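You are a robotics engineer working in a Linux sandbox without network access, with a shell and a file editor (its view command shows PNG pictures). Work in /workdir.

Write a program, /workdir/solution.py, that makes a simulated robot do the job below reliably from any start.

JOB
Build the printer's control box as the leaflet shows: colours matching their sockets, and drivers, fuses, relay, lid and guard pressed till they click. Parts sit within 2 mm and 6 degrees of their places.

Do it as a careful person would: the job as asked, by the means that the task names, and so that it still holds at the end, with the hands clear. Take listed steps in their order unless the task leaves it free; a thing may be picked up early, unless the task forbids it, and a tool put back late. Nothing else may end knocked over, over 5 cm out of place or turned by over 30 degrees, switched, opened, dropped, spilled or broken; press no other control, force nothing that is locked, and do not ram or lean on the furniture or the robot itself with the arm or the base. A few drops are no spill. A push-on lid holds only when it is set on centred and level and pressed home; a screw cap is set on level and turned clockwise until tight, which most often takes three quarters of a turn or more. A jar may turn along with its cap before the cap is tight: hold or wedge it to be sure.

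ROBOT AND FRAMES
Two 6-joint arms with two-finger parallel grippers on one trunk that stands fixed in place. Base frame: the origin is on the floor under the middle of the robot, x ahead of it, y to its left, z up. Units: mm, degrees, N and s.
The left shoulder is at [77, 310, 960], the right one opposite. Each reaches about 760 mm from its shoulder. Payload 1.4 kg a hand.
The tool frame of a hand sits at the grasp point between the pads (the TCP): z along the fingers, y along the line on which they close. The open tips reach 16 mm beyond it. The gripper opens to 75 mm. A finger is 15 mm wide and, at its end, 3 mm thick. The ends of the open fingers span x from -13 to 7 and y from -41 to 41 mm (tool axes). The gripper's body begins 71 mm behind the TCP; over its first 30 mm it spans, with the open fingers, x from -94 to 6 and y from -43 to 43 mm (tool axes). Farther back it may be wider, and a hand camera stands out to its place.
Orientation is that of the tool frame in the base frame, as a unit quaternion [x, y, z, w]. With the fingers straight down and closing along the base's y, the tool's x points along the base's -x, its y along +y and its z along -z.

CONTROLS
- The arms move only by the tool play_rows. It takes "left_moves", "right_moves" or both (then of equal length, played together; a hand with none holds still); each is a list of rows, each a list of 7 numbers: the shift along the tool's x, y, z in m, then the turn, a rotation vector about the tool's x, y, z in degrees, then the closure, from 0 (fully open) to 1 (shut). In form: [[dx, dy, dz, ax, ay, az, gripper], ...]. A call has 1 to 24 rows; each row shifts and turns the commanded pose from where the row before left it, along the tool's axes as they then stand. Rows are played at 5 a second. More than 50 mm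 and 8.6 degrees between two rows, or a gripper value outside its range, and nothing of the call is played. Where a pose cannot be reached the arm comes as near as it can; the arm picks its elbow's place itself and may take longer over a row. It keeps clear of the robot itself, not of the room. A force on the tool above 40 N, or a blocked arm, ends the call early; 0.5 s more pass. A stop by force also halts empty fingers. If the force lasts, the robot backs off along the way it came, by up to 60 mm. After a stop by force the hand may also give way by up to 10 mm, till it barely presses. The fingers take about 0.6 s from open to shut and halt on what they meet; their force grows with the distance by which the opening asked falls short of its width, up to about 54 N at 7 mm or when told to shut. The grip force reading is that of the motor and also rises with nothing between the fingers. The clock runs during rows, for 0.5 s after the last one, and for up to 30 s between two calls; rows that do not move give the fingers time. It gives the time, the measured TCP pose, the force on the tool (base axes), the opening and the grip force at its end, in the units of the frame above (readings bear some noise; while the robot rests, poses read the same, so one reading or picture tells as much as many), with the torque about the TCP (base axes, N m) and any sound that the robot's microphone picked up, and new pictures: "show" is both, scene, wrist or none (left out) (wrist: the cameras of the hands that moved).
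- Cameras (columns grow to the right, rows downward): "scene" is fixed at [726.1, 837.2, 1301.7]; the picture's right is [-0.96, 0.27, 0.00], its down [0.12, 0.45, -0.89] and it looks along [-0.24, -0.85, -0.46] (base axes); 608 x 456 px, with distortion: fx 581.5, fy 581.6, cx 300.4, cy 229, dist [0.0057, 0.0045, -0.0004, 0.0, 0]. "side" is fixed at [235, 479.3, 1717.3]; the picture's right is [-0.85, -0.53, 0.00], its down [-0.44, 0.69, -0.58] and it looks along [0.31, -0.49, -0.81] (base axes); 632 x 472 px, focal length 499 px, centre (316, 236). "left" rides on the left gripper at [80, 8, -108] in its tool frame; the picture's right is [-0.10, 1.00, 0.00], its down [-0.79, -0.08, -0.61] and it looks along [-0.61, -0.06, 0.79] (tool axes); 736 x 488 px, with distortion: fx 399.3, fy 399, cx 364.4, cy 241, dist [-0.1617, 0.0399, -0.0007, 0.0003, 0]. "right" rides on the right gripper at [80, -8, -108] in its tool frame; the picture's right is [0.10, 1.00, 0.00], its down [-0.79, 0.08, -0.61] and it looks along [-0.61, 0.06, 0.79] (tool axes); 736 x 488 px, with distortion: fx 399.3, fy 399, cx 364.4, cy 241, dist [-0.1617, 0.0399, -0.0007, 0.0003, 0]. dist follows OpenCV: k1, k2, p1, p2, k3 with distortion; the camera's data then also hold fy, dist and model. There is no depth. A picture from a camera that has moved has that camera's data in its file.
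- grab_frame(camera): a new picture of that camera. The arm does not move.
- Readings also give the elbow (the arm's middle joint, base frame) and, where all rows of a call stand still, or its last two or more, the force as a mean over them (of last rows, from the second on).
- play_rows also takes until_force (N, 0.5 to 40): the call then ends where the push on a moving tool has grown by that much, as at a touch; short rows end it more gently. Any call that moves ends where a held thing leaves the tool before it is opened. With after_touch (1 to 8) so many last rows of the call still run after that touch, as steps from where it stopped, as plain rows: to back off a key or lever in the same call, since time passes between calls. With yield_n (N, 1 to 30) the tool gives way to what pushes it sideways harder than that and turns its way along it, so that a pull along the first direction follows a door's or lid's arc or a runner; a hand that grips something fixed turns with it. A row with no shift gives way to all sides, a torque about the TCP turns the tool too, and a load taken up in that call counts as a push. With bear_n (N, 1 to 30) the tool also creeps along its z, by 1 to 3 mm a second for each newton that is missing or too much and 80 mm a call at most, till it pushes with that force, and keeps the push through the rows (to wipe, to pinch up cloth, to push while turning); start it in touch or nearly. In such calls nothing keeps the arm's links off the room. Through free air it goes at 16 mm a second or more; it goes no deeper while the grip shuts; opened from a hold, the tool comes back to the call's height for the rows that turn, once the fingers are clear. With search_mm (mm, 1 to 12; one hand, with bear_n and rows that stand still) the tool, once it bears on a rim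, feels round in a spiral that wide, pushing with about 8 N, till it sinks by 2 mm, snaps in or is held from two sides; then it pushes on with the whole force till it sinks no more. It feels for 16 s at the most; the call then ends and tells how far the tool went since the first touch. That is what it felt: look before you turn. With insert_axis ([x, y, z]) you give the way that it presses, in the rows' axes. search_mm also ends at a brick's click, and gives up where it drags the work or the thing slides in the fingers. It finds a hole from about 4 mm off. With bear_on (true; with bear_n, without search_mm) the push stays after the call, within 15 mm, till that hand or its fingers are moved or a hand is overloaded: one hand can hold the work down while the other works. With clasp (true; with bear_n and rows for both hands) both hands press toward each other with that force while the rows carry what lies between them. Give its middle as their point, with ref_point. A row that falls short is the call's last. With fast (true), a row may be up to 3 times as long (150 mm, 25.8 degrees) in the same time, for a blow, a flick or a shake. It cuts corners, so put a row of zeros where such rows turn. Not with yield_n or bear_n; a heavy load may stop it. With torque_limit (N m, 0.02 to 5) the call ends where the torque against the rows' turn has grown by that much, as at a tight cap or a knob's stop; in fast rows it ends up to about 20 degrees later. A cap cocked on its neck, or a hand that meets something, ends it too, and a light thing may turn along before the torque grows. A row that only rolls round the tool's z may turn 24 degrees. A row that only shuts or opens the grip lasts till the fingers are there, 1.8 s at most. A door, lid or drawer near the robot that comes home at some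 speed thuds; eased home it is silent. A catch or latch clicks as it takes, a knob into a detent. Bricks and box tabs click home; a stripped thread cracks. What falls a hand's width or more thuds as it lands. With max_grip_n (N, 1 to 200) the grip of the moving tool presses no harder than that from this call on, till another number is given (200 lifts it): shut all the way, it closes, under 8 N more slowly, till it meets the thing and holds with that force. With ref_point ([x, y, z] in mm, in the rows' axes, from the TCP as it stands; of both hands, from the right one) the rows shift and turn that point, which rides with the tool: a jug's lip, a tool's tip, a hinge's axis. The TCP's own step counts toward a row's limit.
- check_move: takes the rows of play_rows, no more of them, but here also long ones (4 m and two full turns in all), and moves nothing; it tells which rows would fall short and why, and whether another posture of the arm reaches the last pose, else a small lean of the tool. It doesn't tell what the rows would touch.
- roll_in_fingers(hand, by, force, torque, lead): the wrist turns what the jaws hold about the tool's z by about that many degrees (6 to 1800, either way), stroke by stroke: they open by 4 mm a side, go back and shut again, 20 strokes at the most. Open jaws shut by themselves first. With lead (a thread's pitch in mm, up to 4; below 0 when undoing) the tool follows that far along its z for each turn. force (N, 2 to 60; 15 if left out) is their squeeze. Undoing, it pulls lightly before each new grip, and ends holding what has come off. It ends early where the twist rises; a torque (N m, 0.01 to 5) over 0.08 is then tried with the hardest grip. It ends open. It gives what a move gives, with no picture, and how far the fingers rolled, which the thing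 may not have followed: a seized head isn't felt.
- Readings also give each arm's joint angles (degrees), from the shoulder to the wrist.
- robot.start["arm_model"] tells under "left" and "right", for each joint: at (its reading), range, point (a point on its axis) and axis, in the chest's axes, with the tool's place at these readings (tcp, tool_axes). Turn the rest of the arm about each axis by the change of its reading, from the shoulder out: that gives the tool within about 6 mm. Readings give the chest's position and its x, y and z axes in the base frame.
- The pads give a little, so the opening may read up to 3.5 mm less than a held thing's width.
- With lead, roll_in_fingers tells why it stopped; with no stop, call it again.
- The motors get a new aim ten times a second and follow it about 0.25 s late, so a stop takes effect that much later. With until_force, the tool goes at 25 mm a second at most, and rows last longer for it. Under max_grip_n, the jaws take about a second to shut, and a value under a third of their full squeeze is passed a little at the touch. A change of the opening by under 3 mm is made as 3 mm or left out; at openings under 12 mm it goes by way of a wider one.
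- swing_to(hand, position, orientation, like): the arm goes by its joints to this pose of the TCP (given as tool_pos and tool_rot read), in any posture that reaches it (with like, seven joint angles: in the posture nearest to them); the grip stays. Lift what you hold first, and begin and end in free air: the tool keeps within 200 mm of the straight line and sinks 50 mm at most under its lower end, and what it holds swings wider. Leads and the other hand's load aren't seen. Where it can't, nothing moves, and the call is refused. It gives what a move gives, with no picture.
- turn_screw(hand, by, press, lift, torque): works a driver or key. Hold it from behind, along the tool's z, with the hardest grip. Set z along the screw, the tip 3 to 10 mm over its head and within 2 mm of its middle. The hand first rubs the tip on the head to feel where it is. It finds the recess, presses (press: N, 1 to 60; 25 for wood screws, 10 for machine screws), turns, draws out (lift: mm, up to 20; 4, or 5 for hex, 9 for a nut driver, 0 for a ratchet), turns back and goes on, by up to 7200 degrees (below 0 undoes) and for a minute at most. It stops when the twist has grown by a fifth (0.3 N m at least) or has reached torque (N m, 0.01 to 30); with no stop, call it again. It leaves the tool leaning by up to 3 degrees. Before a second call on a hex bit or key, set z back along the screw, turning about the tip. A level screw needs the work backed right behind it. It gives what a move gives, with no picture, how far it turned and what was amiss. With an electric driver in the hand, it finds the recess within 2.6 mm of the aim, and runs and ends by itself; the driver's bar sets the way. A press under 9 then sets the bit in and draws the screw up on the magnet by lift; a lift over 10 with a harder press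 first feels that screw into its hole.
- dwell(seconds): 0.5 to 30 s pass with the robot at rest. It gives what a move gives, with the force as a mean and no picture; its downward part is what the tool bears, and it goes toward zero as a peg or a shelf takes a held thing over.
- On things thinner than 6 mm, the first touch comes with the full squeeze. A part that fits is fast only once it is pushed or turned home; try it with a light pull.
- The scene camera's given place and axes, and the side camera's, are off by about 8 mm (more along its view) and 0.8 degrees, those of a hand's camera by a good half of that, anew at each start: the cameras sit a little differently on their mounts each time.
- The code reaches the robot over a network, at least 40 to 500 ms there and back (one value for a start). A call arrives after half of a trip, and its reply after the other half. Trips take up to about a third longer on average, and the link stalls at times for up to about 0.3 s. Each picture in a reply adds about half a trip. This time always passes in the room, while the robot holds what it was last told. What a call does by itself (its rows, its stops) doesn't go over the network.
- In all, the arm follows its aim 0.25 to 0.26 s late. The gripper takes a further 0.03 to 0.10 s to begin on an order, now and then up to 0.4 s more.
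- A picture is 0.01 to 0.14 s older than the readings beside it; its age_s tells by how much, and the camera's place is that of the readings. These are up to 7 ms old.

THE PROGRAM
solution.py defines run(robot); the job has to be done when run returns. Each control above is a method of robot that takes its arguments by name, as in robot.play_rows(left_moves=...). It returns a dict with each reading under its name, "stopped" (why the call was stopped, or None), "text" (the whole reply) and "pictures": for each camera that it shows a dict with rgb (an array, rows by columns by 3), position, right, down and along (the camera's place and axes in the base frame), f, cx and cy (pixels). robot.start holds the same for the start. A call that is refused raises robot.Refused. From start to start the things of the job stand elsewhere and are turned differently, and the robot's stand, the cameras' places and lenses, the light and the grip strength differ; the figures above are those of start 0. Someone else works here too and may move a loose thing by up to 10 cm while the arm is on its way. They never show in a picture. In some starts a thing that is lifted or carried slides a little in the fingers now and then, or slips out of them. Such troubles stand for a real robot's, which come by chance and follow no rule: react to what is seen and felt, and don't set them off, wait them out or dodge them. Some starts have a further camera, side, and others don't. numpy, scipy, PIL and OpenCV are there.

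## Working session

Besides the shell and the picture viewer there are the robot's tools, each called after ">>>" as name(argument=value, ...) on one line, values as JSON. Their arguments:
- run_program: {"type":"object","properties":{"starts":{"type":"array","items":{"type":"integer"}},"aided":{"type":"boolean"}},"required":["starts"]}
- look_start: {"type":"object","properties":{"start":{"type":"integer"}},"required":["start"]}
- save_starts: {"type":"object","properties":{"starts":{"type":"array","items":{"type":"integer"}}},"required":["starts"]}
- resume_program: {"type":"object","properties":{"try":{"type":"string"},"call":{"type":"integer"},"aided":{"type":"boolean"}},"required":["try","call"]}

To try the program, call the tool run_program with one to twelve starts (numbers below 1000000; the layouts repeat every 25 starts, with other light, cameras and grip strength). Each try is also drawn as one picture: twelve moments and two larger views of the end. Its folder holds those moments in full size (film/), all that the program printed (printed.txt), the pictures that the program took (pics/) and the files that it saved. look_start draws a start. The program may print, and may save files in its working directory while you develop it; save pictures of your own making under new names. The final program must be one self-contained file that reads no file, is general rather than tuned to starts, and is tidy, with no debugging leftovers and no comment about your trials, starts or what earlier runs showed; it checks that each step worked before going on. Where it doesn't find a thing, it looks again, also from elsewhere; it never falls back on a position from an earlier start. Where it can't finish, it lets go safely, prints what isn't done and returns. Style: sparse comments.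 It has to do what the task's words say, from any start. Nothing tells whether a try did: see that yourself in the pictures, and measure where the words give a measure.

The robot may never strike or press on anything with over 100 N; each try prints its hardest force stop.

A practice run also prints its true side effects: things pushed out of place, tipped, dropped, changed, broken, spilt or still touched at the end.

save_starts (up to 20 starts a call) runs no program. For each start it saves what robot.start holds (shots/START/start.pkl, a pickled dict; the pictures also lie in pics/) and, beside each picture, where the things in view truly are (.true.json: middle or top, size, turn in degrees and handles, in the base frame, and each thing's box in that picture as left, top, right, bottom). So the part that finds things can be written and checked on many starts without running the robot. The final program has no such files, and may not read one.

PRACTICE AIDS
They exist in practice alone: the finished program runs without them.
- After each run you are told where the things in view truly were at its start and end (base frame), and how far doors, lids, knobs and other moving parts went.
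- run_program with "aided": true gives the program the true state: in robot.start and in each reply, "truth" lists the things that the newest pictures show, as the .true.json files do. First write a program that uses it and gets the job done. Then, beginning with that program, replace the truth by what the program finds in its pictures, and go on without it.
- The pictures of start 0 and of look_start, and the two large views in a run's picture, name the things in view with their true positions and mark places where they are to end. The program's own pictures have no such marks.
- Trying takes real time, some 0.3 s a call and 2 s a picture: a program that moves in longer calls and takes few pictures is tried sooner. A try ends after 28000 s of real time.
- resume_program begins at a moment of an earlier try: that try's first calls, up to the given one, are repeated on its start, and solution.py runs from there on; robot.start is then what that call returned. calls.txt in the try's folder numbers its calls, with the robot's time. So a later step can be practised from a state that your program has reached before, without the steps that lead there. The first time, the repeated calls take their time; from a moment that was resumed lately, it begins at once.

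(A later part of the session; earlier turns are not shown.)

View /workdir/v/a.png

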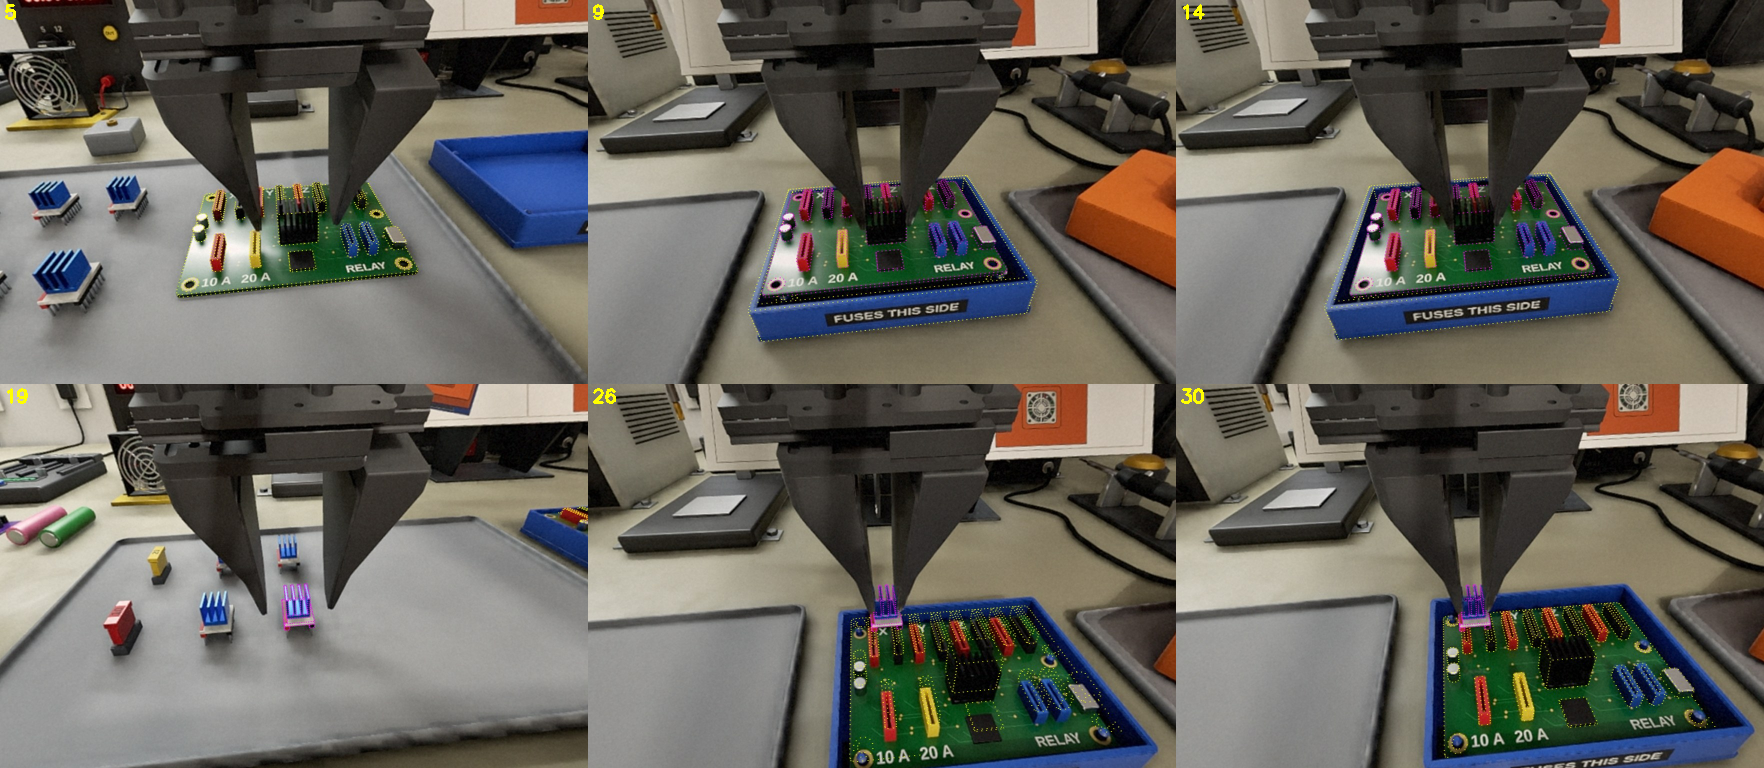

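```bash
cd /workdir && cat build.py && cat src/a_geom.py src/b_vision.py
```

```text
import glob,sys
src='\n\n'.join(open(f).read().rstrip('\n')+'\n' for f in sorted(glob.glob('/workdir/src/[a-z]_*.py')))
for f in sys.argv[1:]: src+='\n\n'+open(f'/workdir/dev/{f}.py').read()
open('/workdir/solution.py','w').write(src);compile(src,'s','exec')
"""Builds the printer's control box with two soft arms.

The hand cameras fit edge models of the parts. One Kalman filter holds the parts' poses and the
errors of the arms' readings, so each part is lined up with its seat by sight before it is pressed.
Units: mm, degrees, N. Poses are 4 x 4 matrices; twists are (shift, rotation vector in rad).
"""
import itertools

import cv2
import numpy as np
from scipy.spatial import ConvexHull
from scipy.spatial.transform import Rotation


# ---------------------------------------------------------------- geometry

def spin(axis, degrees):
    """Rotation about x, y or z (0, 1, 2); takes arrays of angles too."""
    a = np.radians(degrees)
    i, j = (axis + 1) % 3, (axis + 2) % 3
    R = np.zeros(np.shape(a) + (3, 3))
    R[..., axis, axis] = 1
    R[..., i, i] = R[..., j, j] = np.cos(a)
    R[..., j, i] = np.sin(a)
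    R[..., i, j] = -np.sin(a)
    return R


def pose(p=(0, 0, 0), R=np.eye(3)):
    T = np.zeros(np.broadcast_shapes(np.shape(p)[:-1], np.shape(R)[:-2]) + (4, 4))
    T[..., :3, :3], T[..., :3, 3], T[..., 3, 3] = R, p, 1
    return T


def flat(x, y, z, yaw=0):
    return pose((x, y, z), spin(2, yaw))


def inv(T):
    R = np.swapaxes(T[..., :3, :3], -1, -2)
    return pose(-(R @ T[..., :3, 3:])[..., 0], R)


def xf(T, P):
    return np.asarray(P, float) @ np.swapaxes(T[..., :3, :3], -1, -2) + (
        T[..., None, :3, 3] if np.ndim(P) > 1 else T[..., :3, 3])


def rot(v):
    return Rotation.from_rotvec(v).as_matrix()


def rotvec(R):
    return Rotation.from_matrix(R).as_rotvec()


def twist(v):
    return pose(v[:3], rot(v[3:]))


def untwist(T):
    return np.concatenate([T[..., :3, 3], rotvec(T[..., :3, :3])], -1)


def adjoint(T):
    R = T[:3, :3]
    return np.block([[R, np.cross(T[:3, 3], R.T).T], [0 * R, R]])


def unit(v):
    return v / (np.linalg.norm(v, axis=-1, keepdims=True) + 1e-12)


def wrap(a, period=360):
    return (a + period / 2) % period - period / 2


def heading(T):
    return np.degrees(np.arctan2(T[1, 0] - T[0, 1], T[0, 0] + T[1, 1]))


def angle(T):
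    return np.degrees(np.arccos(np.clip((np.trace(T[:3, :3]) - 1) / 2, -1, 1)))


def spread(mm, degrees):
    return np.diag(np.r_[np.ones(3) * mm, np.ones(3) * np.radians(degrees)] ** 2)


def between(A, B, share):
    share = np.asarray(share, float)[..., None]
    turn = rotvec(A[:3, :3].T @ B[:3, :3])
    return pose(A[:3, 3] + share * (B[:3, 3] - A[:3, 3]), A[:3, :3] @ rot(share * turn))


DOWN = np.diag([-1., 1, -1])
UP = np.array([0., 0, 1])


def aim(yaw, tilt):
    """Tool axes with the fingers down, leaning forward (away from the camera) by tilt."""
    return spin(2, yaw) @ spin(1, -np.asarray(tilt, float)) @ DOWN


class Kinematics:
    """Closed-form model: a vertical joint, three pitch joints, then yaw and roll."""

    def __init__(self, start, hand):
        model, used = start['arm_model'][hand], [0, 1, 3, 4, 5, 6]
        chest = pose(start['chest position'], np.array(start['chest axes'], float).T)
        P = xf(chest, np.array(model['point'])[used])
        A = unit(np.array(model['axis'])[used] @ chest[:3, :3].T)
        T = chest @ pose(model['tcp'], Rotation.from_matrix(np.array(model['tool_axes']).T).as_matrix())
        self.q0, self.limits = np.array(model['at'], float)[used], np.array(model['range'], float)[used]
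        self.base = P[0]
        centre = P[5] + A[5] * ((P[4] - P[5]) @ A[5])
        self.wrist = xf(inv(T), centre)
        azimuth, pitch = self.split(T)[:2]
        plane = (np.vstack([P, centre]) - self.base) @ spin(2, azimuth)
        c = plane[:, 0] + 1j * plane[:, 2]
        self.shoulder, self.links = c[1], (abs(c[2] - c[1]), abs(c[3] - c[2]))
        self.stub = (c[6] - c[3]) * np.exp(1j * np.radians(pitch))
        M = spin(2, azimuth) @ spin(1, pitch)
        self.signs = np.sign([A[0, 2], *(A[1:4] @ M[:, 1]), A[4] @ M[:, 0], -A[5] @ T[:3, 2]])
        self.zero = self.q0 - self.signs * self.angles(T)

    def split(self, T):
        w = xf(T, self.wrist) - self.base
        azimuth = np.degrees(np.arctan2(w[..., 1], w[..., 0]))
        R = spin(2, -azimuth) @ T[..., :3, :3] @ DOWN
        pitch, yaw, roll = np.degrees([np.arctan2(R[..., 0, 2], R[..., 2, 2]),
                                       np.arcsin(np.clip(-R[..., 1, 2], -1, 1)),
                                       np.arctan2(R[..., 1, 0], R[..., 1, 1])])
        return azimuth, pitch, yaw, roll, np.hypot(w[..., 0], w[..., 1]) + 1j * w[..., 2]

    def angles(self, T):
        azimuth, pitch, yaw, roll, w = self.split(T)
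        c = w - self.stub * np.exp(-1j * np.radians(pitch)) - self.shoulder
        (a, b), d = self.links, np.abs(c)
        with np.errstate(invalid='ignore'):
            upper = -np.degrees(np.angle(c) + np.arccos((a * a + d * d - b * b) / (2 * a * d)))
            fore = -np.degrees(np.angle(c) - np.arccos((b * b + d * d - a * a) / (2 * b * d)))
        return np.stack([azimuth, upper, fore - upper, pitch - fore, yaw, roll], -1)

    def joints(self, T):
        """Joint angles for tool poses; NaN beyond the reach."""
        return self.zero + self.signs * self.angles(T)

    def chain(self, q):
        a = (q - self.zero) * self.signs
        pitch = np.cumsum(a[..., 1:4], -1)
        return a, pitch[..., 2], np.exp(-1j * np.radians(pitch)) * [*self.links, self.stub]

    def tool(self, q):
        a, pitch, links = self.chain(q)
        w = self.shoulder + links.sum(-1)
        Z = spin(2, a[..., 0])
        R = Z @ spin(1, pitch) @ spin(0, a[..., 4]) @ spin(2, a[..., 5]) @ DOWN
        return pose(self.base + Z[..., 0] * w.real[..., None] + UP * w.imag[..., None] - R @ self.wrist, R)

    def jacobian(self, q):
        """Twist of the tool, in its own axes, for a degree of each joint."""
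        return untwist(inv(self.tool(q)) @ self.tool(q + .01 * np.eye(6))).T * 100

    def slack(self, q):
        """Degrees left to the nearest joint end or to a stretched elbow."""
        room = np.minimum(q - self.limits[:, 0] - [0, 0, 15, 0, 20, 0], self.limits[:, 1] - q).min(-1)
        return np.nan_to_num(room, nan=-99)
# ---------------------------------------------------------------- edge models and pictures

GREY = (115, 115, 110)


class View:
    """A picture with its distortion taken out."""
    maps = {}

    def __init__(self, picture):
        h, w = picture['rgb'].shape[:2]
        dist = np.array(picture.get('dist', np.zeros(5)), float)
        pad = np.array((64, 32) if dist[0] < -.05 else (0, 0))
        self.f = f = float(picture['f'])
        self.c = pad + [picture['cx'], picture['cy']]
        self.size = (int(w + 2 * pad[0]), int(h + 2 * pad[1]))
        key = (f, *self.c, *self.size, *dist)
        if key not in self.maps:
            K = np.array([[f, 0, picture['cx'] - .5], [0, picture.get('fy', f), picture['cy'] - .5], [0, 0, 1]])
            N = np.array([[f, 0, self.c[0]], [0, f, self.c[1]], [0, 0, 1]])
            x, y = cv2.initUndistortRectifyMap(K, dist, None, N, self.size, cv2.CV_32FC1)
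            self.maps[key] = x, y, (x > 2) & (x < w - 3) & (y > 2) & (y < h - 3)
        x, y, self.valid = self.maps[key]
        self.image = cv2.remap(picture['rgb'].astype(np.float32), x, y, cv2.INTER_CUBIC,
                               borderMode=cv2.BORDER_REPLICATE)
        self.soft = cv2.GaussianBlur(self.image, (0, 0), .6)
        axes = np.c_[picture['right'], picture['down'], picture['along']]
        self.given = pose(picture['position'], Rotation.from_matrix(axes).as_matrix())
        self.slopes = {}

    def pixel(self, P):
        return P[..., :2] / np.maximum(P[..., 2:], 1) * self.f + self.c

    def ray(self, uv):
        uv = (np.asarray(uv, float) - self.c) / self.f
        return unit(np.concatenate([uv, np.ones(uv.shape[:-1] + (1,))], -1))

    def colours(self, uv):
        grid = np.float32(uv if uv.ndim == 3 else uv[:, None])
        found = cv2.remap(self.soft, grid[..., 0], grid[..., 1], cv2.INTER_CUBIC, borderMode=cv2.BORDER_REPLICATE)
        return found.reshape(uv.shape[:-1] + (3,))

    def shows(self, P):
        i = np.rint(np.clip(self.pixel(P), -1, self.size)).astype(int)
        inside = (P[..., 2] > 20) & (i >= 0).all(-1) & (i < self.size).all(-1)
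        return inside & self.valid[i[..., 1] % self.size[1], i[..., 0] % self.size[0]]

    def slope(self, blur):
        if blur not in self.slopes:
            image = cv2.GaussianBlur(self.image, (0, 0), .9 * blur)
            gain = self.valid[..., None] * np.float32(blur / 2)
            self.slopes[blur] = [cv2.Sobel(image, -1, *order, ksize=1) * gain for order in ((1, 0), (0, 1))]
        return self.slopes[blur]


def rect(x, y, a, b, r=0):
    corners = np.array([[1, 1], [-1, 1], [-1, -1], [1, -1]]) * [a / 2 - r, b / 2 - r] + [x, y]
    if not r:
        return corners
    t = np.radians(np.add.outer(90 * np.arange(4), [0, 45, 90])).ravel()
    return np.repeat(corners, 3, 0) + r * np.c_[np.cos(t), np.sin(t)]


def disc(x, y, r, n=12):
    t = np.arange(n) * 2 * np.pi / n
    return np.c_[np.cos(t), np.sin(t)] * r * 2 / (1 + np.cos(np.pi / n)) + [x, y]


def prism(outline, z0, z1, colour, weight=1):
    return np.vstack([np.c_[outline, np.full(len(outline), z)] for z in (z0, z1)]), colour, weight


def mark(outline, z, colour, layer=1, weight=1):
    return prism(outline, z - .01, z + .004 * layer, colour, weight)


class Model:
    """Convex solids (corners, colour, weight of the edges) with points along their edges."""

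    def __init__(self, solids, step=1.5, outline_only=False):
        self.solids, self.planes, points = solids, [], []
        for k, (corners, colour, weight) in enumerate(solids):
            hull = ConvexHull(corners)
            self.planes.append(hull.equations[np.unique(hull.equations.round(6), axis=0, return_index=True)[1]])
            thin = np.ptp(corners, axis=0).min() < .1
            for i, near in enumerate(hull.neighbors if weight else ()):
                for side, j in enumerate(near):
                    m, n = hull.equations[[i, j], :3]
                    if j < i or m @ n > .9999 or thin and max(m[2], n[2]) < .9:
                        continue
                    a, b = corners[np.delete(hull.simplices[i], side)]
                    length = np.linalg.norm(b - a)
                    count = max(1, round(length / step))
                    rounded = outline_only or m @ n > .5
                    points += [np.r_[a + (b - a) * (t + .5) / count, (b - a) / length, m, n, k, rounded,
                                     weight * min(1, length / count / step)] for t in range(count) if length > .5]
        points = np.reshape(points, (-1, 15))
        self.P, self.tangent, self.face_a, self.face_b = np.split(points[:, :12], 4, 1)
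        self.owner, self.rounded, self.weight = points[:, 12].astype(int), points[:, 13] > 0, points[:, 14]
        self.colours = np.array([s[1] for s in solids] + [GREY], float)
        self.middles = np.array([s[0].mean(0) for s in solids])
        self.radii = np.array([np.linalg.norm(s[0] - s[0].mean(0), axis=1).max() for s in solids])
        corners = np.vstack([s[0] for s in solids])
        self.corners = corners[ConvexHull(corners).vertices]
        self.centre, self.half = (corners.min(0) + corners.max(0)) / 2, np.ptp(corners, axis=0) / 2

    def cast(self, T, rays):
        """First hits of the camera's rays with the model at T: range, solid and face normal."""
        eye, rays = inv(T)[:3, 3], rays @ T[:3, :3]
        far, who, normal = np.full(len(rays), 1e9), np.full(len(rays), -1), np.zeros(rays.shape)
        m = self.middles - eye
        near = (rays @ m.T) ** 2 > (m * m).sum(1) - self.radii ** 2
        for k in np.flatnonzero(near.any(0)):
            i, planes = np.flatnonzero(near[:, k]), self.planes[k]
            rate = rays[i] @ planes[:, :3].T + 1e-12
            t = -(planes[:, :3] @ eye + planes[:, 3]) / rate
            entry = np.where(rate < 0, t, -1e9)
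            first = entry.max(1)
            hit = (first < np.where(rate > 0, t, 1e9).min(1)) & (first < far[i]) & (first > 0)
            far[i[hit]], who[i[hit]], normal[i[hit]] = first[hit], k, planes[entry.argmax(1)[hit], :3]
        return far, who, normal

    def hits(self, T, rays, others):
        """As cast, with the colours; other things count as solid -2."""
        far, who, normal = self.cast(T, rays)
        colour = self.colours[who]
        for model, place in others:
            far2, who2, _ = model.cast(place, rays)
            front = far2 < far
            far[front], who[front], colour[front] = far2[front], -2, model.colours[who2[front]]
        return far, who, normal, colour

    def edges(self, view, T, others=()):
        """The edge points that show with the model at T in the camera's frame."""
        sight = self.P - inv(T)[:3, 3]
        a, b = (sight * self.face_a).sum(1) < 0, (sight * self.face_b).sum(1) < 0
        C = xf(T, self.P)
        i = np.flatnonzero(np.where(self.rounded, a != b, a | b) & view.shows(C))
        C, along = C[i], self.tangent[i] @ T[:3, :3].T
        side = np.cross(unit(C), along)
        length = np.linalg.norm(side, axis=1)
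        side = unit(side) * .2
        hit = self.hits(T, unit(np.vstack([C + side, C - side])), others)
        far, who, normal, colour = (np.stack(np.split(x, 2)) for x in hit)
        far -= np.linalg.norm(C, axis=1)
        mine = who == self.owner[i]
        same = (colour[0] == colour[1]).all(1) & (who >= 0).all(0)
        ok = (mine & (np.abs(far) < 2.5)).any(0) & ~(~mine & (far < -1)).any(0) & (length > .3)
        ok &= ~(same & ((normal[0] * normal[1]).sum(1) > .9) & (np.abs(far[0] - far[1]) < 2.5))
        found = dict(i=i, P=self.P[i], n=unit(side[:, :2]), step=colour[0] - colour[1], known=(who != -1).all(0),
                     w=self.weight[i] * length * np.where(same, .5, 1))
        return {k: v[ok] for k, v in found.items()}

    def surface(self, view, T, others=(), n=26):
        """A grid over the model's patch of the picture: seen colours, the model's colours and solids."""
        uv = view.pixel(xf(T, self.corners))
        low, high = np.maximum(uv.min(0) - 3, 0), np.minimum(uv.max(0) + 3, view.size)
        uv = np.stack(np.meshgrid(*np.linspace(low, high, n).T), -1).reshape(-1, 2)
        rays = view.ray(uv)
        _, who, _, colour = self.hits(T, rays, others)
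        return view.colours(uv), colour, np.where(view.shows(rays * 100), who, -2)


def chroma(colour):
    return colour - colour.mean(-1, keepdims=True)


def likeness(seen, colour):
    """From 0 to 1, how far seen colours have the hue of a strong colour, in shade or in glare."""
    c = chroma(seen)
    same_hue = np.clip(((unit(c) * unit(chroma(np.asarray(colour, float)))).sum(-1) - .85) / .08, 0, 1)
    return same_hue * np.clip(np.linalg.norm(c, axis=-1) / (seen.max(-1) + 15) / .15 - 1, 0, 1)


def response(slope, edges):
    """How well colour slopes (points, samples, 3) suit the colour steps of the edge points."""
    step = edges['step']
    light, hue = step.mean(1), chroma(step)
    size = np.sqrt((slope * slope).sum(2))
    coloured = np.minimum(size, np.maximum(np.einsum('nsc,nc->ns', slope, unit(hue)), 0) * 2.5)
    shaded = np.maximum(slope.sum(2) * np.sign(light)[:, None], 0) * .57
    return np.where((np.linalg.norm(hue, axis=1) > 35)[:, None], coloured,
                    np.where(((np.abs(light) > 45) & edges['known'])[:, None], shaded, size))


def find_edges(view, edges, uv, reach):
    """Where each edge truly lies, within reach pixels across it, and how clear it is."""
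    s = np.arange(-reach - 1.5, reach + 1.6, .5)
    profile = view.colours(uv[:, None] + edges['n'][:, None] * s[:, None])
    r = response(profile[:, 2:] - profile[:, :-2], edges)
    s, m = s[2:-2], r[:, 1:-1]
    merit = ((m >= r[:, :-2]) & (m > r[:, 2:])) * m / (m + 15) * np.exp(-(s / reach) ** 2)
    k, j = np.arange(len(uv)), merit.argmax(1)
    a, b, c = r[k, j], r[k, j + 1], r[k, j + 2]
    shift = s[j] + np.clip(.25 * (a - c) / np.minimum(a - 2 * b + c, -1e-6), -.25, .25)
    light = profile.mean(2)
    before, after = light[k, j], light[k, j + 4]
    shift += .25 * (after - before) / (after + before + 10)  # blur in linear light widens what is bright
    return uv + edges['n'] * shift[:, None], (merit[k, j] > 0) * b * b / (b * b + 64)


class Fit:
    """A model's pose in the camera's frame, refined from a guess; prior is the information about centre."""

    def __init__(self, view, model, guess, centre, prior, others=(), reaches=(4, 2.5, 1.5)):
        self.T, self.H, self.score, self.seen, self.edges = guess, np.zeros((6, 6)), 0., 0., None
        for k, reach in enumerate(reaches):
            if k in (0, len(reaches) - 1) or reach > 3:
                e = model.edges(view, self.T, others)
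            if len(e['i']) < 15:
                return
            goal, clear = find_edges(view, e, view.pixel(xf(self.T, e['P'])), reach)
            for width in (.6, .4, .3, .3):
                C = xf(self.T, e['P'])
                miss = ((goal - view.pixel(C)) * e['n']).sum(1)
                w = e['w'] * clear / (1 + (miss / (reach * width)) ** 2) ** 2
                g = (np.c_[e['n'], -(e['n'] * C[:, :2]).sum(1) / C[:, 2]] * (view.f / C[:, 2:])) @ self.T[:3, :3]
                J = np.c_[g, np.cross(e['P'], g)]
                H = 2 * (J * w[:, None]).T @ J
                pull = 2 * J.T @ (w * miss) - prior @ untwist(inv(centre) @ self.T)
                self.T = self.T @ twist(np.linalg.solve(H + prior, pull))
        good = clear * np.exp(-.5 * (miss / .6) ** 2)
        self.H, self.seen, self.score = H, e['w'].sum(), good @ e['w'] / e['w'].sum()
        self.edges = dict(e, good=good, miss=miss, J=J, used=w)
        offset = untwist(inv(centre) @ self.T)
        self.surprise = offset @ prior @ offset


def sweep(view, model, T, span, others=(), blur=1):
    """The best sideways shift of the model within span pixels: score and pose."""
    e = model.edges(view, T, others)
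    if len(e['i']) < 15:
        return 0., T
    pick = np.linspace(0, len(e['i']) - 1, min(160, len(e['i']))).astype(int)
    e = {k: v[pick] for k, v in e.items()}
    steps = np.arange(-(span // blur), span // blur + 1) * blur
    shifts = np.stack(np.meshgrid(steps, steps), -1).reshape(-1, 2).astype(int)
    uv = np.rint(view.pixel(xf(T, e['P']))).astype(int)
    x, y = (np.clip(uv[:, k, None] + shifts[:, k], 0, view.size[k] - 1) for k in (0, 1))
    gx, gy = (g.reshape(-1, 3).take(y * view.size[0] + x, 0) for g in view.slope(blur))
    nx, ny = np.float32(e['n']).T[:, :, None, None]
    across = gy * nx - gx * ny
    r = np.maximum(response(gx * nx + gy * ny, e) - np.sqrt((across * across).sum(2)), 0)
    scores = e['w'] @ (r / (r + 6)) / e['w'].sum()
    middle = xf(T, e['P'].mean(0))
    moved = view.ray(view.pixel(middle) + shifts[scores.argmax()])
    return scores.max(), pose(R=rot(np.cross(unit(middle), moved))) @ T
```

```bash
cd /workdir && cat src/c_parts.py src/d_world.py
```

```text
# ---------------------------------------------------------------- the parts, z up from their lowest point

GREEN, RED, YELLOW, BLUE = (20, 85, 35), (190, 40, 40), (215, 185, 50), (30, 75, 185)
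ORANGE, RUST, GOLD, STEEL = (225, 100, 30), (120, 45, 10), (200, 170, 100), (170, 165, 160)
WHITE, SHADE, BLACK, DARK = (185, 180, 170), (70, 68, 62), (25, 25, 25), (5, 5, 5)
PEGS = ((-49.6, -35.7), (49.6, -35.7), (-49.6, 35.7), (49.6, 4))
PINS = tuple(itertools.product((-16, 16), repeat=2))
DRIVER_SOCKETS = ((-36, 21), (-12, 21), (12, 21), (36, 21))
FUSE_SOCKETS = {'red fuse': (-38, -20), 'yellow fuse': (-20, -20)}
RELAY_SOCKET = (32, -20)
SOCKET_TOP = 9.1


def board_model():
    def strip(x, y, length, colour):
        return [prism(rect(x, y, 4.65, length), 1.6, SOCKET_TOP, colour),
                mark(rect(x, y, 1.55, length - 3), SOCKET_TOP, DARK)]

    solids = [prism(rect(0, 0, 109.8, 81.8, 2), 0, 1.6, GREEN), prism(rect(2, -9, 20, 13), 1.6, 21.6, DARK),
              prism(rect(2, -28, 12, 12), 1.6, 2.9, BLACK), prism(rect(50.8, -20, 6.7, 12), 1.6, 6.4, STEEL)]
    solids += [prism(disc(-50, y, 2.9), 1.6, 8.6, STEEL, .3) for y in (6, -4)]
    for x, y in PEGS:
        solids += [mark(disc(x, y, 3.95), 1.6, GOLD), mark(disc(x, y, 2.3), 1.6, DARK, 2)]
    for x, y in DRIVER_SOCKETS:
        solids += strip(x - 6.35, y, 22, RED) + strip(x + 6.35, y, 22, BLACK)
    for (x, y), colour in zip(FUSE_SOCKETS.values(), (RED, YELLOW)):
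        solids += strip(x, y, 18.5, colour)
    for dx in (-5, 5):
        solids += strip(RELAY_SOCKET[0] + dx, RELAY_SOCKET[1], 16.5, BLUE)
    return Model(solids, 2)


def case_model():
    solids = [prism(rect(0, 0, 124, 96), 0, 3, BLUE)]
    for s in (1, -1):
        solids += [prism(rect(0, s * 46.5, 124, 3), 3, 22, BLUE), prism(rect(s * 60.5, 0, 3, 90), 3, 22, BLUE)]
    for x, y in PEGS:
        solids += [prism(disc(x, y, 3.8), 3, 11, BLUE), prism(disc(x, y, 1.8, 8), 11, 16.4, BLUE)]
    return Model(solids, 2)


def driver_model():
    solids = [prism(rect(0, 0, 15.2, 20.3), 8.5, 10.2, WHITE), mark(rect(-6.7, 0, 1.8, 19), 10.2, RED),
              prism(rect(0, 0, 12, 13), 10.2, 11.9, BLUE)]
    for x, colour in ((-6.35, RED), (6.35, BLACK)):
        solids += [prism(rect(x, 0, 2.5, 20.3), 6, 8.5, colour), prism(rect(x, 0, .1, 18.4), 0, 6, GREY, 0)]
    return Model(solids + [prism(rect(x, 0, 1.2, 13), 11.9, 22, BLUE) for x in (-5.4, -1.8, 1.8, 5.4)], 1.2)


def fuse_model(colour):
    return Model([prism(rect(0, 0, 6.3, 19), 17.3, 20, colour), prism(rect(0, 0, 4.4, 18.6), 6.8, 17.3, colour),
                  prism(rect(0, 0, .6, 14), 0, 6.8, BLACK, 0)], 1.2)


def relay_model():
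    blades = [prism(rect(x, y, .6, 4), 0, 6, STEEL, .5) for x in (-5, 5) for y in (-4, 4)]
    return Model([prism(rect(0, 0, 15.2, 19), 6, 22, BLUE)] + blades, 1.2)


def lid_model():
    return Model([prism(rect(0, 0, 124, 96, 2), 6, 30, ORANGE), prism(rect(0, 0, 52, 52, 6), 30, 40, ORANGE),
                  prism(rect(0, 0, 117, 89), 0, 6, ORANGE, 0), mark(disc(0, 0, 18, 24), 40, RUST)]
                 + [prism(disc(x, y, 1.4, 8), 40, 55, STEEL) for x, y in PINS], 2)


def fan_model():
    return Model([prism(rect(0, 0, 40, 40, 2.6), 0, 10, BLACK), mark(disc(0, 0, 18.8, 24), 10, DARK, 1, .5),
                  mark(disc(0, 0, 7.7, 24), 10, (130, 130, 130), 2)]
                 + [mark(disc(x, y, 1.85, 10), 10, DARK) for x, y in PINS], 1.6)


def guard_model():
    rings = ((18.2, SHADE), (11.8, WHITE), (10.2, SHADE), (5, WHITE))
    return Model([prism(rect(0, 0, 40, 40, 2.5), 0, 8.8, WHITE), mark(rect(0, 0, 38, 1.8), 8.8, WHITE, 5),
                  mark(rect(0, 0, 1.8, 38), 8.8, WHITE, 6)]
                 + [mark(disc(0, 0, r, 24), 8.8, colour, k + 1) for k, (r, colour) in enumerate(rings)]
                 + [mark(disc(x, y, 1.9, 10), 8.8, SHADE) for x, y in PINS], 1.6)


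def finger_solids(side, opening, pad):
    """One finger in the tool's frame, grown by pad."""
    def section(z, front, back, thick):
        return [(front + pad, -pad, z), (front + pad, thick + pad, z), (back - pad, -pad, z), (back - pad, 2.8 + pad, z)]

    tip, kink = section(16 + pad, 5, -4.9, 2.8), section(-10.2, 4.5, -32.7, 7.9)
    root = section(-45, 4.5, -88, 22.4) + section(-32, 4.5, -60, 17) + (section(-64, 4.5, -88, 24) if pad else [])
    return [((np.array(P) + [0, opening / 2, 0]) * [1, side, 1], BLACK, 0 if pad else 1) for P in (tip + kink, kink + root)]


def finger_outline(opening):
    model = Model(finger_solids(1, opening, 0) + finger_solids(-1, opening, 0), outline_only=True)
    model.weight *= (model.P[:, 2] > -4) | (model.P[:, 2] > -40) & (model.P[:, 0] > 3)
    return model


def hand_model(opening):
    return Model(finger_solids(1, opening, .7) + finger_solids(-1, opening, .7)
                 + [prism(rect(-43, 0, 102, opening + 70), -130, -57, BLACK, 0)])
# ---------------------------------------------------------------- where everything is

TABLE, TRAY = 750., 754.


class Thing:
    """T is the pose in the parent's frame: the room (None), an arm's camera or another thing."""

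    def __init__(self, name, model, turns=1, least=.4):
        self.name, self.model, self.turns, self.least = name, model, turns, least
        self.T = self.parent = self.slot = None


class World:
    """A Kalman filter over the things' poses and each arm's errors.

    An arm's errors are four terms a joint (offset, gain, curve and a local wander), the play of the
    first joint and the camera's seat on its mount.
    """
    WANDER = np.array([.15, .1, .1, .12, .12, .12])
    ERRORS = np.r_[np.full(6, 2.5), np.full(6, 1.5), np.full(6, .6), WANDER, .1, 4, 4, 8, np.full(3, .006)]

    def __init__(self, arms, things):
        self.arms, self.things, size = arms, things, 0
        for item in (*arms, *things):
            count = len(self.ERRORS) if item in arms else 6
            item.slot, size = np.arange(size, size + count), size + count
        self.x, self.P = np.zeros(size), np.zeros((size, size))
        for arm in arms:
            arm.world, arm.seen_at = self, arm.q
            self.P[arm.slot, arm.slot] = self.ERRORS ** 2
            self.x[arm.slot[24]] = .2

    @staticmethod
    def terms(arm, q):
        u = np.radians(q - [15, 55, 70, 50, 90, 0])
        one = np.ones_like(u)
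        return np.concatenate([t[..., None] * np.eye(6) for t in (one, u, u * u, one)]
                              + [(one * np.eye(6)[0] * -arm.lash)[..., None]], -1)

    def error(self, arm, q):
        """True joint angles less their readings."""
        return self.terms(arm, q) @ self.x[arm.slot[:25]]

    def locate(self, item, camera=True):
        """Pose in the room, and its twist about the room's origin for a change of the state."""
        G = np.zeros((6, len(self.x)))
        if item is None:
            return np.eye(4), G
        if item in self.arms:
            q = item.q + self.error(item, item.q)
            T = item.kin.tool(q)
            G[:, item.slot[:25]] = adjoint(T) @ item.kin.jacobian(q) @ self.terms(item, item.q)
            if camera:
                T = T @ item.mount @ twist(self.x[item.slot[25:]])
                G[:, item.slot[25:]] = adjoint(T)
            return T, G
        base, G = self.locate(item.parent)
        G[:, item.slot] += adjoint(base @ pose(item.T[:3, 3]))
        return base @ item.T, G

    def where(self, item):
        """The pose of a thing or of an arm's tool."""
        return self.locate(item, False)[0]

    def relative(self, arm, item):
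        """Pose in the arm's camera, its twist for a change of the state, and that twist's covariance."""
        (C, Gc), (T, G) = self.locate(arm), self.locate(item, False)
        J = adjoint(inv(T)) @ (G - Gc)
        return inv(C) @ T, J, J @ self.P @ J.T + spread(.01, .005)

    def put(self, thing, T, mm=(15, 15, .3), degrees=(.3, .3, 10), parent=None):
        thing.T, thing.parent = T, parent
        self.P[thing.slot], self.P[:, thing.slot] = 0, 0
        self.loosen(thing, mm, degrees, np.eye(3))

    def loosen(self, thing, mm, degrees, axes=None, about=None):
        """Let a thing have moved along and round these axes of its parent (the room's if left out)."""
        if axes is None:
            axes = self.locate(thing.parent)[0][:3, :3].T
        A = adjoint(pose(np.zeros(3) if about is None else about - thing.T[:3, 3], axes))
        self.P[np.ix_(thing.slot, thing.slot)] += A @ spread(np.array(mm), np.array(degrees)) @ A.T

    def attach(self, thing, parent):
        (T, G), (base, Gb) = self.locate(thing), self.locate(parent)
        thing.T, thing.parent = inv(base) @ T, parent
        A = np.eye(len(self.x))
        A[thing.slot] = adjoint(inv(base @ pose(thing.T[:3, 3]))) @ (G - Gb)
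        self.P = A @ self.P @ A.T

    def age(self, arm):
        """The wander is forgotten as the joints move on."""
        keep = np.exp(-np.abs(arm.q - arm.seen_at) / [1.5, 8, 8, 8, 8, 8] - .02)
        i, arm.seen_at = arm.slot[18:24], arm.q
        self.x[i] *= keep
        self.P[i] *= keep[:, None]
        self.P[:, i] *= keep
        self.P[i, i] += self.WANDER ** 2 * (1 - keep ** 2)
        self.P[arm.slot[:6], arm.slot[:6]] += .05 ** 2 * (1 - keep)

    def learn(self, arm, item, fit):
        T, J, S = self.relative(arm, item)
        sight = np.r_[T[:3, 3] @ T[:3, :3], 0, 0, 0]
        floor = spread(.03, .1) + np.outer(sight, sight) * .0015 ** 2 + S * .04 ** 2
        damp = np.linalg.inv(np.eye(6) + fit.H @ floor)
        H, prior = damp @ fit.H, np.linalg.inv(S)
        after = np.linalg.inv(H + prior)
        gain = self.P @ J.T @ prior
        step = gain @ after @ damp @ (fit.H + prior) @ untwist(inv(T) @ fit.T)
        self.P -= gain @ (S - after) @ gain.T
        self.P = (self.P + self.P.T) / 2
        for a in self.arms:
            self.x[a.slot] += step[a.slot]
        for thing in self.things:
            if thing.T is not None:
                d = step[thing.slot]
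                thing.T = pose(thing.T[:3, 3] + d[:3], rot(d[3:]) @ thing.T[:3, :3])

    def screens(self, arm, thing=None):
        """What may hide the thing, in the camera's frame."""
        back = inv(self.locate(arm)[0])
        return ([(a.shape(), back @ self.where(a)) for a in self.arms]
                + [(t.model, back @ self.where(t)) for t in self.things if t is not thing and t.T is not None])

    def match(self, view, model, T, S, others, slack=5):
        """The best fit of a model about T, searched as widely as the covariance S asks."""
        prior = np.linalg.inv(S)
        e = model.edges(view, T, others)
        if len(e['i']) < 15:
            return None
        P = e['P'][::max(1, len(e['P']) // 60)]
        flow = (view.pixel(xf(T @ np.array([twist(v) for v in 1e-4 * np.eye(6)]), P)) - view.pixel(xf(T, P))) * 1e4
        mean = flow.mean(1)
        shift = np.sqrt(np.linalg.eigvalsh(mean.T @ S @ mean)[-1])
        flow = (flow - mean[:, None]).reshape(6, -1)
        root = np.linalg.cholesky(S)
        power, modes = np.linalg.eigh(root.T @ (flow @ flow.T / len(P)) @ root)
        warp, modes = np.sqrt(np.maximum(power, 1e-9)), root @ modes
        fit = Fit(view, model, T, T, prior, others)
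        if max(shift, warp[-1]) < 1.5 and fit.score > .5:
            return fit
        span = int(min(3 * shift, 90)) + slack
        for blur in range(1 + span // 25, 6):
            counts = (1.2 * warp / blur + .3).astype(int)
            if np.prod(2 * counts + 1) <= 36 or blur == 5:
                break
        grid = np.array(list(itertools.product(*(np.arange(-n, n + 1) * 2 * blur / w for n, w in zip(counts, warp)))))
        grid = grid[np.argsort((grid ** 2).sum(1))[:36]]
        tries = sorted((sweep(view, model, T @ twist(modes @ g), span, others, blur) for g in grid), key=lambda t: -t[0])
        reaches = (4 * blur, 2.5 * blur, 4, 2.5, 1.5)[2 * (blur == 1):]
        fits = [fit] + [Fit(view, model, guess, T, prior, others, reaches) for _, guess in tries[:3]]
        return max(fits, key=lambda f: f.score * min(1, f.seen / max(g.seen for g in fits) / .8)
                   - .002 * f.surprise if f.seen else -9)

    def track(self, arm, view, thing):
        """Fit a thing where it is expected. True if it is there, False if not, None if it is out of sight."""
        T, _, S = self.relative(arm, thing)
        fit = self.match(view, thing.model, T, S, self.screens(arm, thing))
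        if fit is None or fit.seen < 20:
            return None
        if fit.score < thing.least or fit.surprise > 60:
            return False
        self.learn(arm, thing, fit)
        return True

    def calibrate(self, arm, view):
        """Find the camera's seat from the outline of the fingers."""
        T, _, S = self.relative(arm, arm)
        fit = self.match(view, finger_outline(arm.width), T, S, ())
        if fit is None or fit.score < .5:
            return False
        self.learn(arm, arm, fit)
        return True
```

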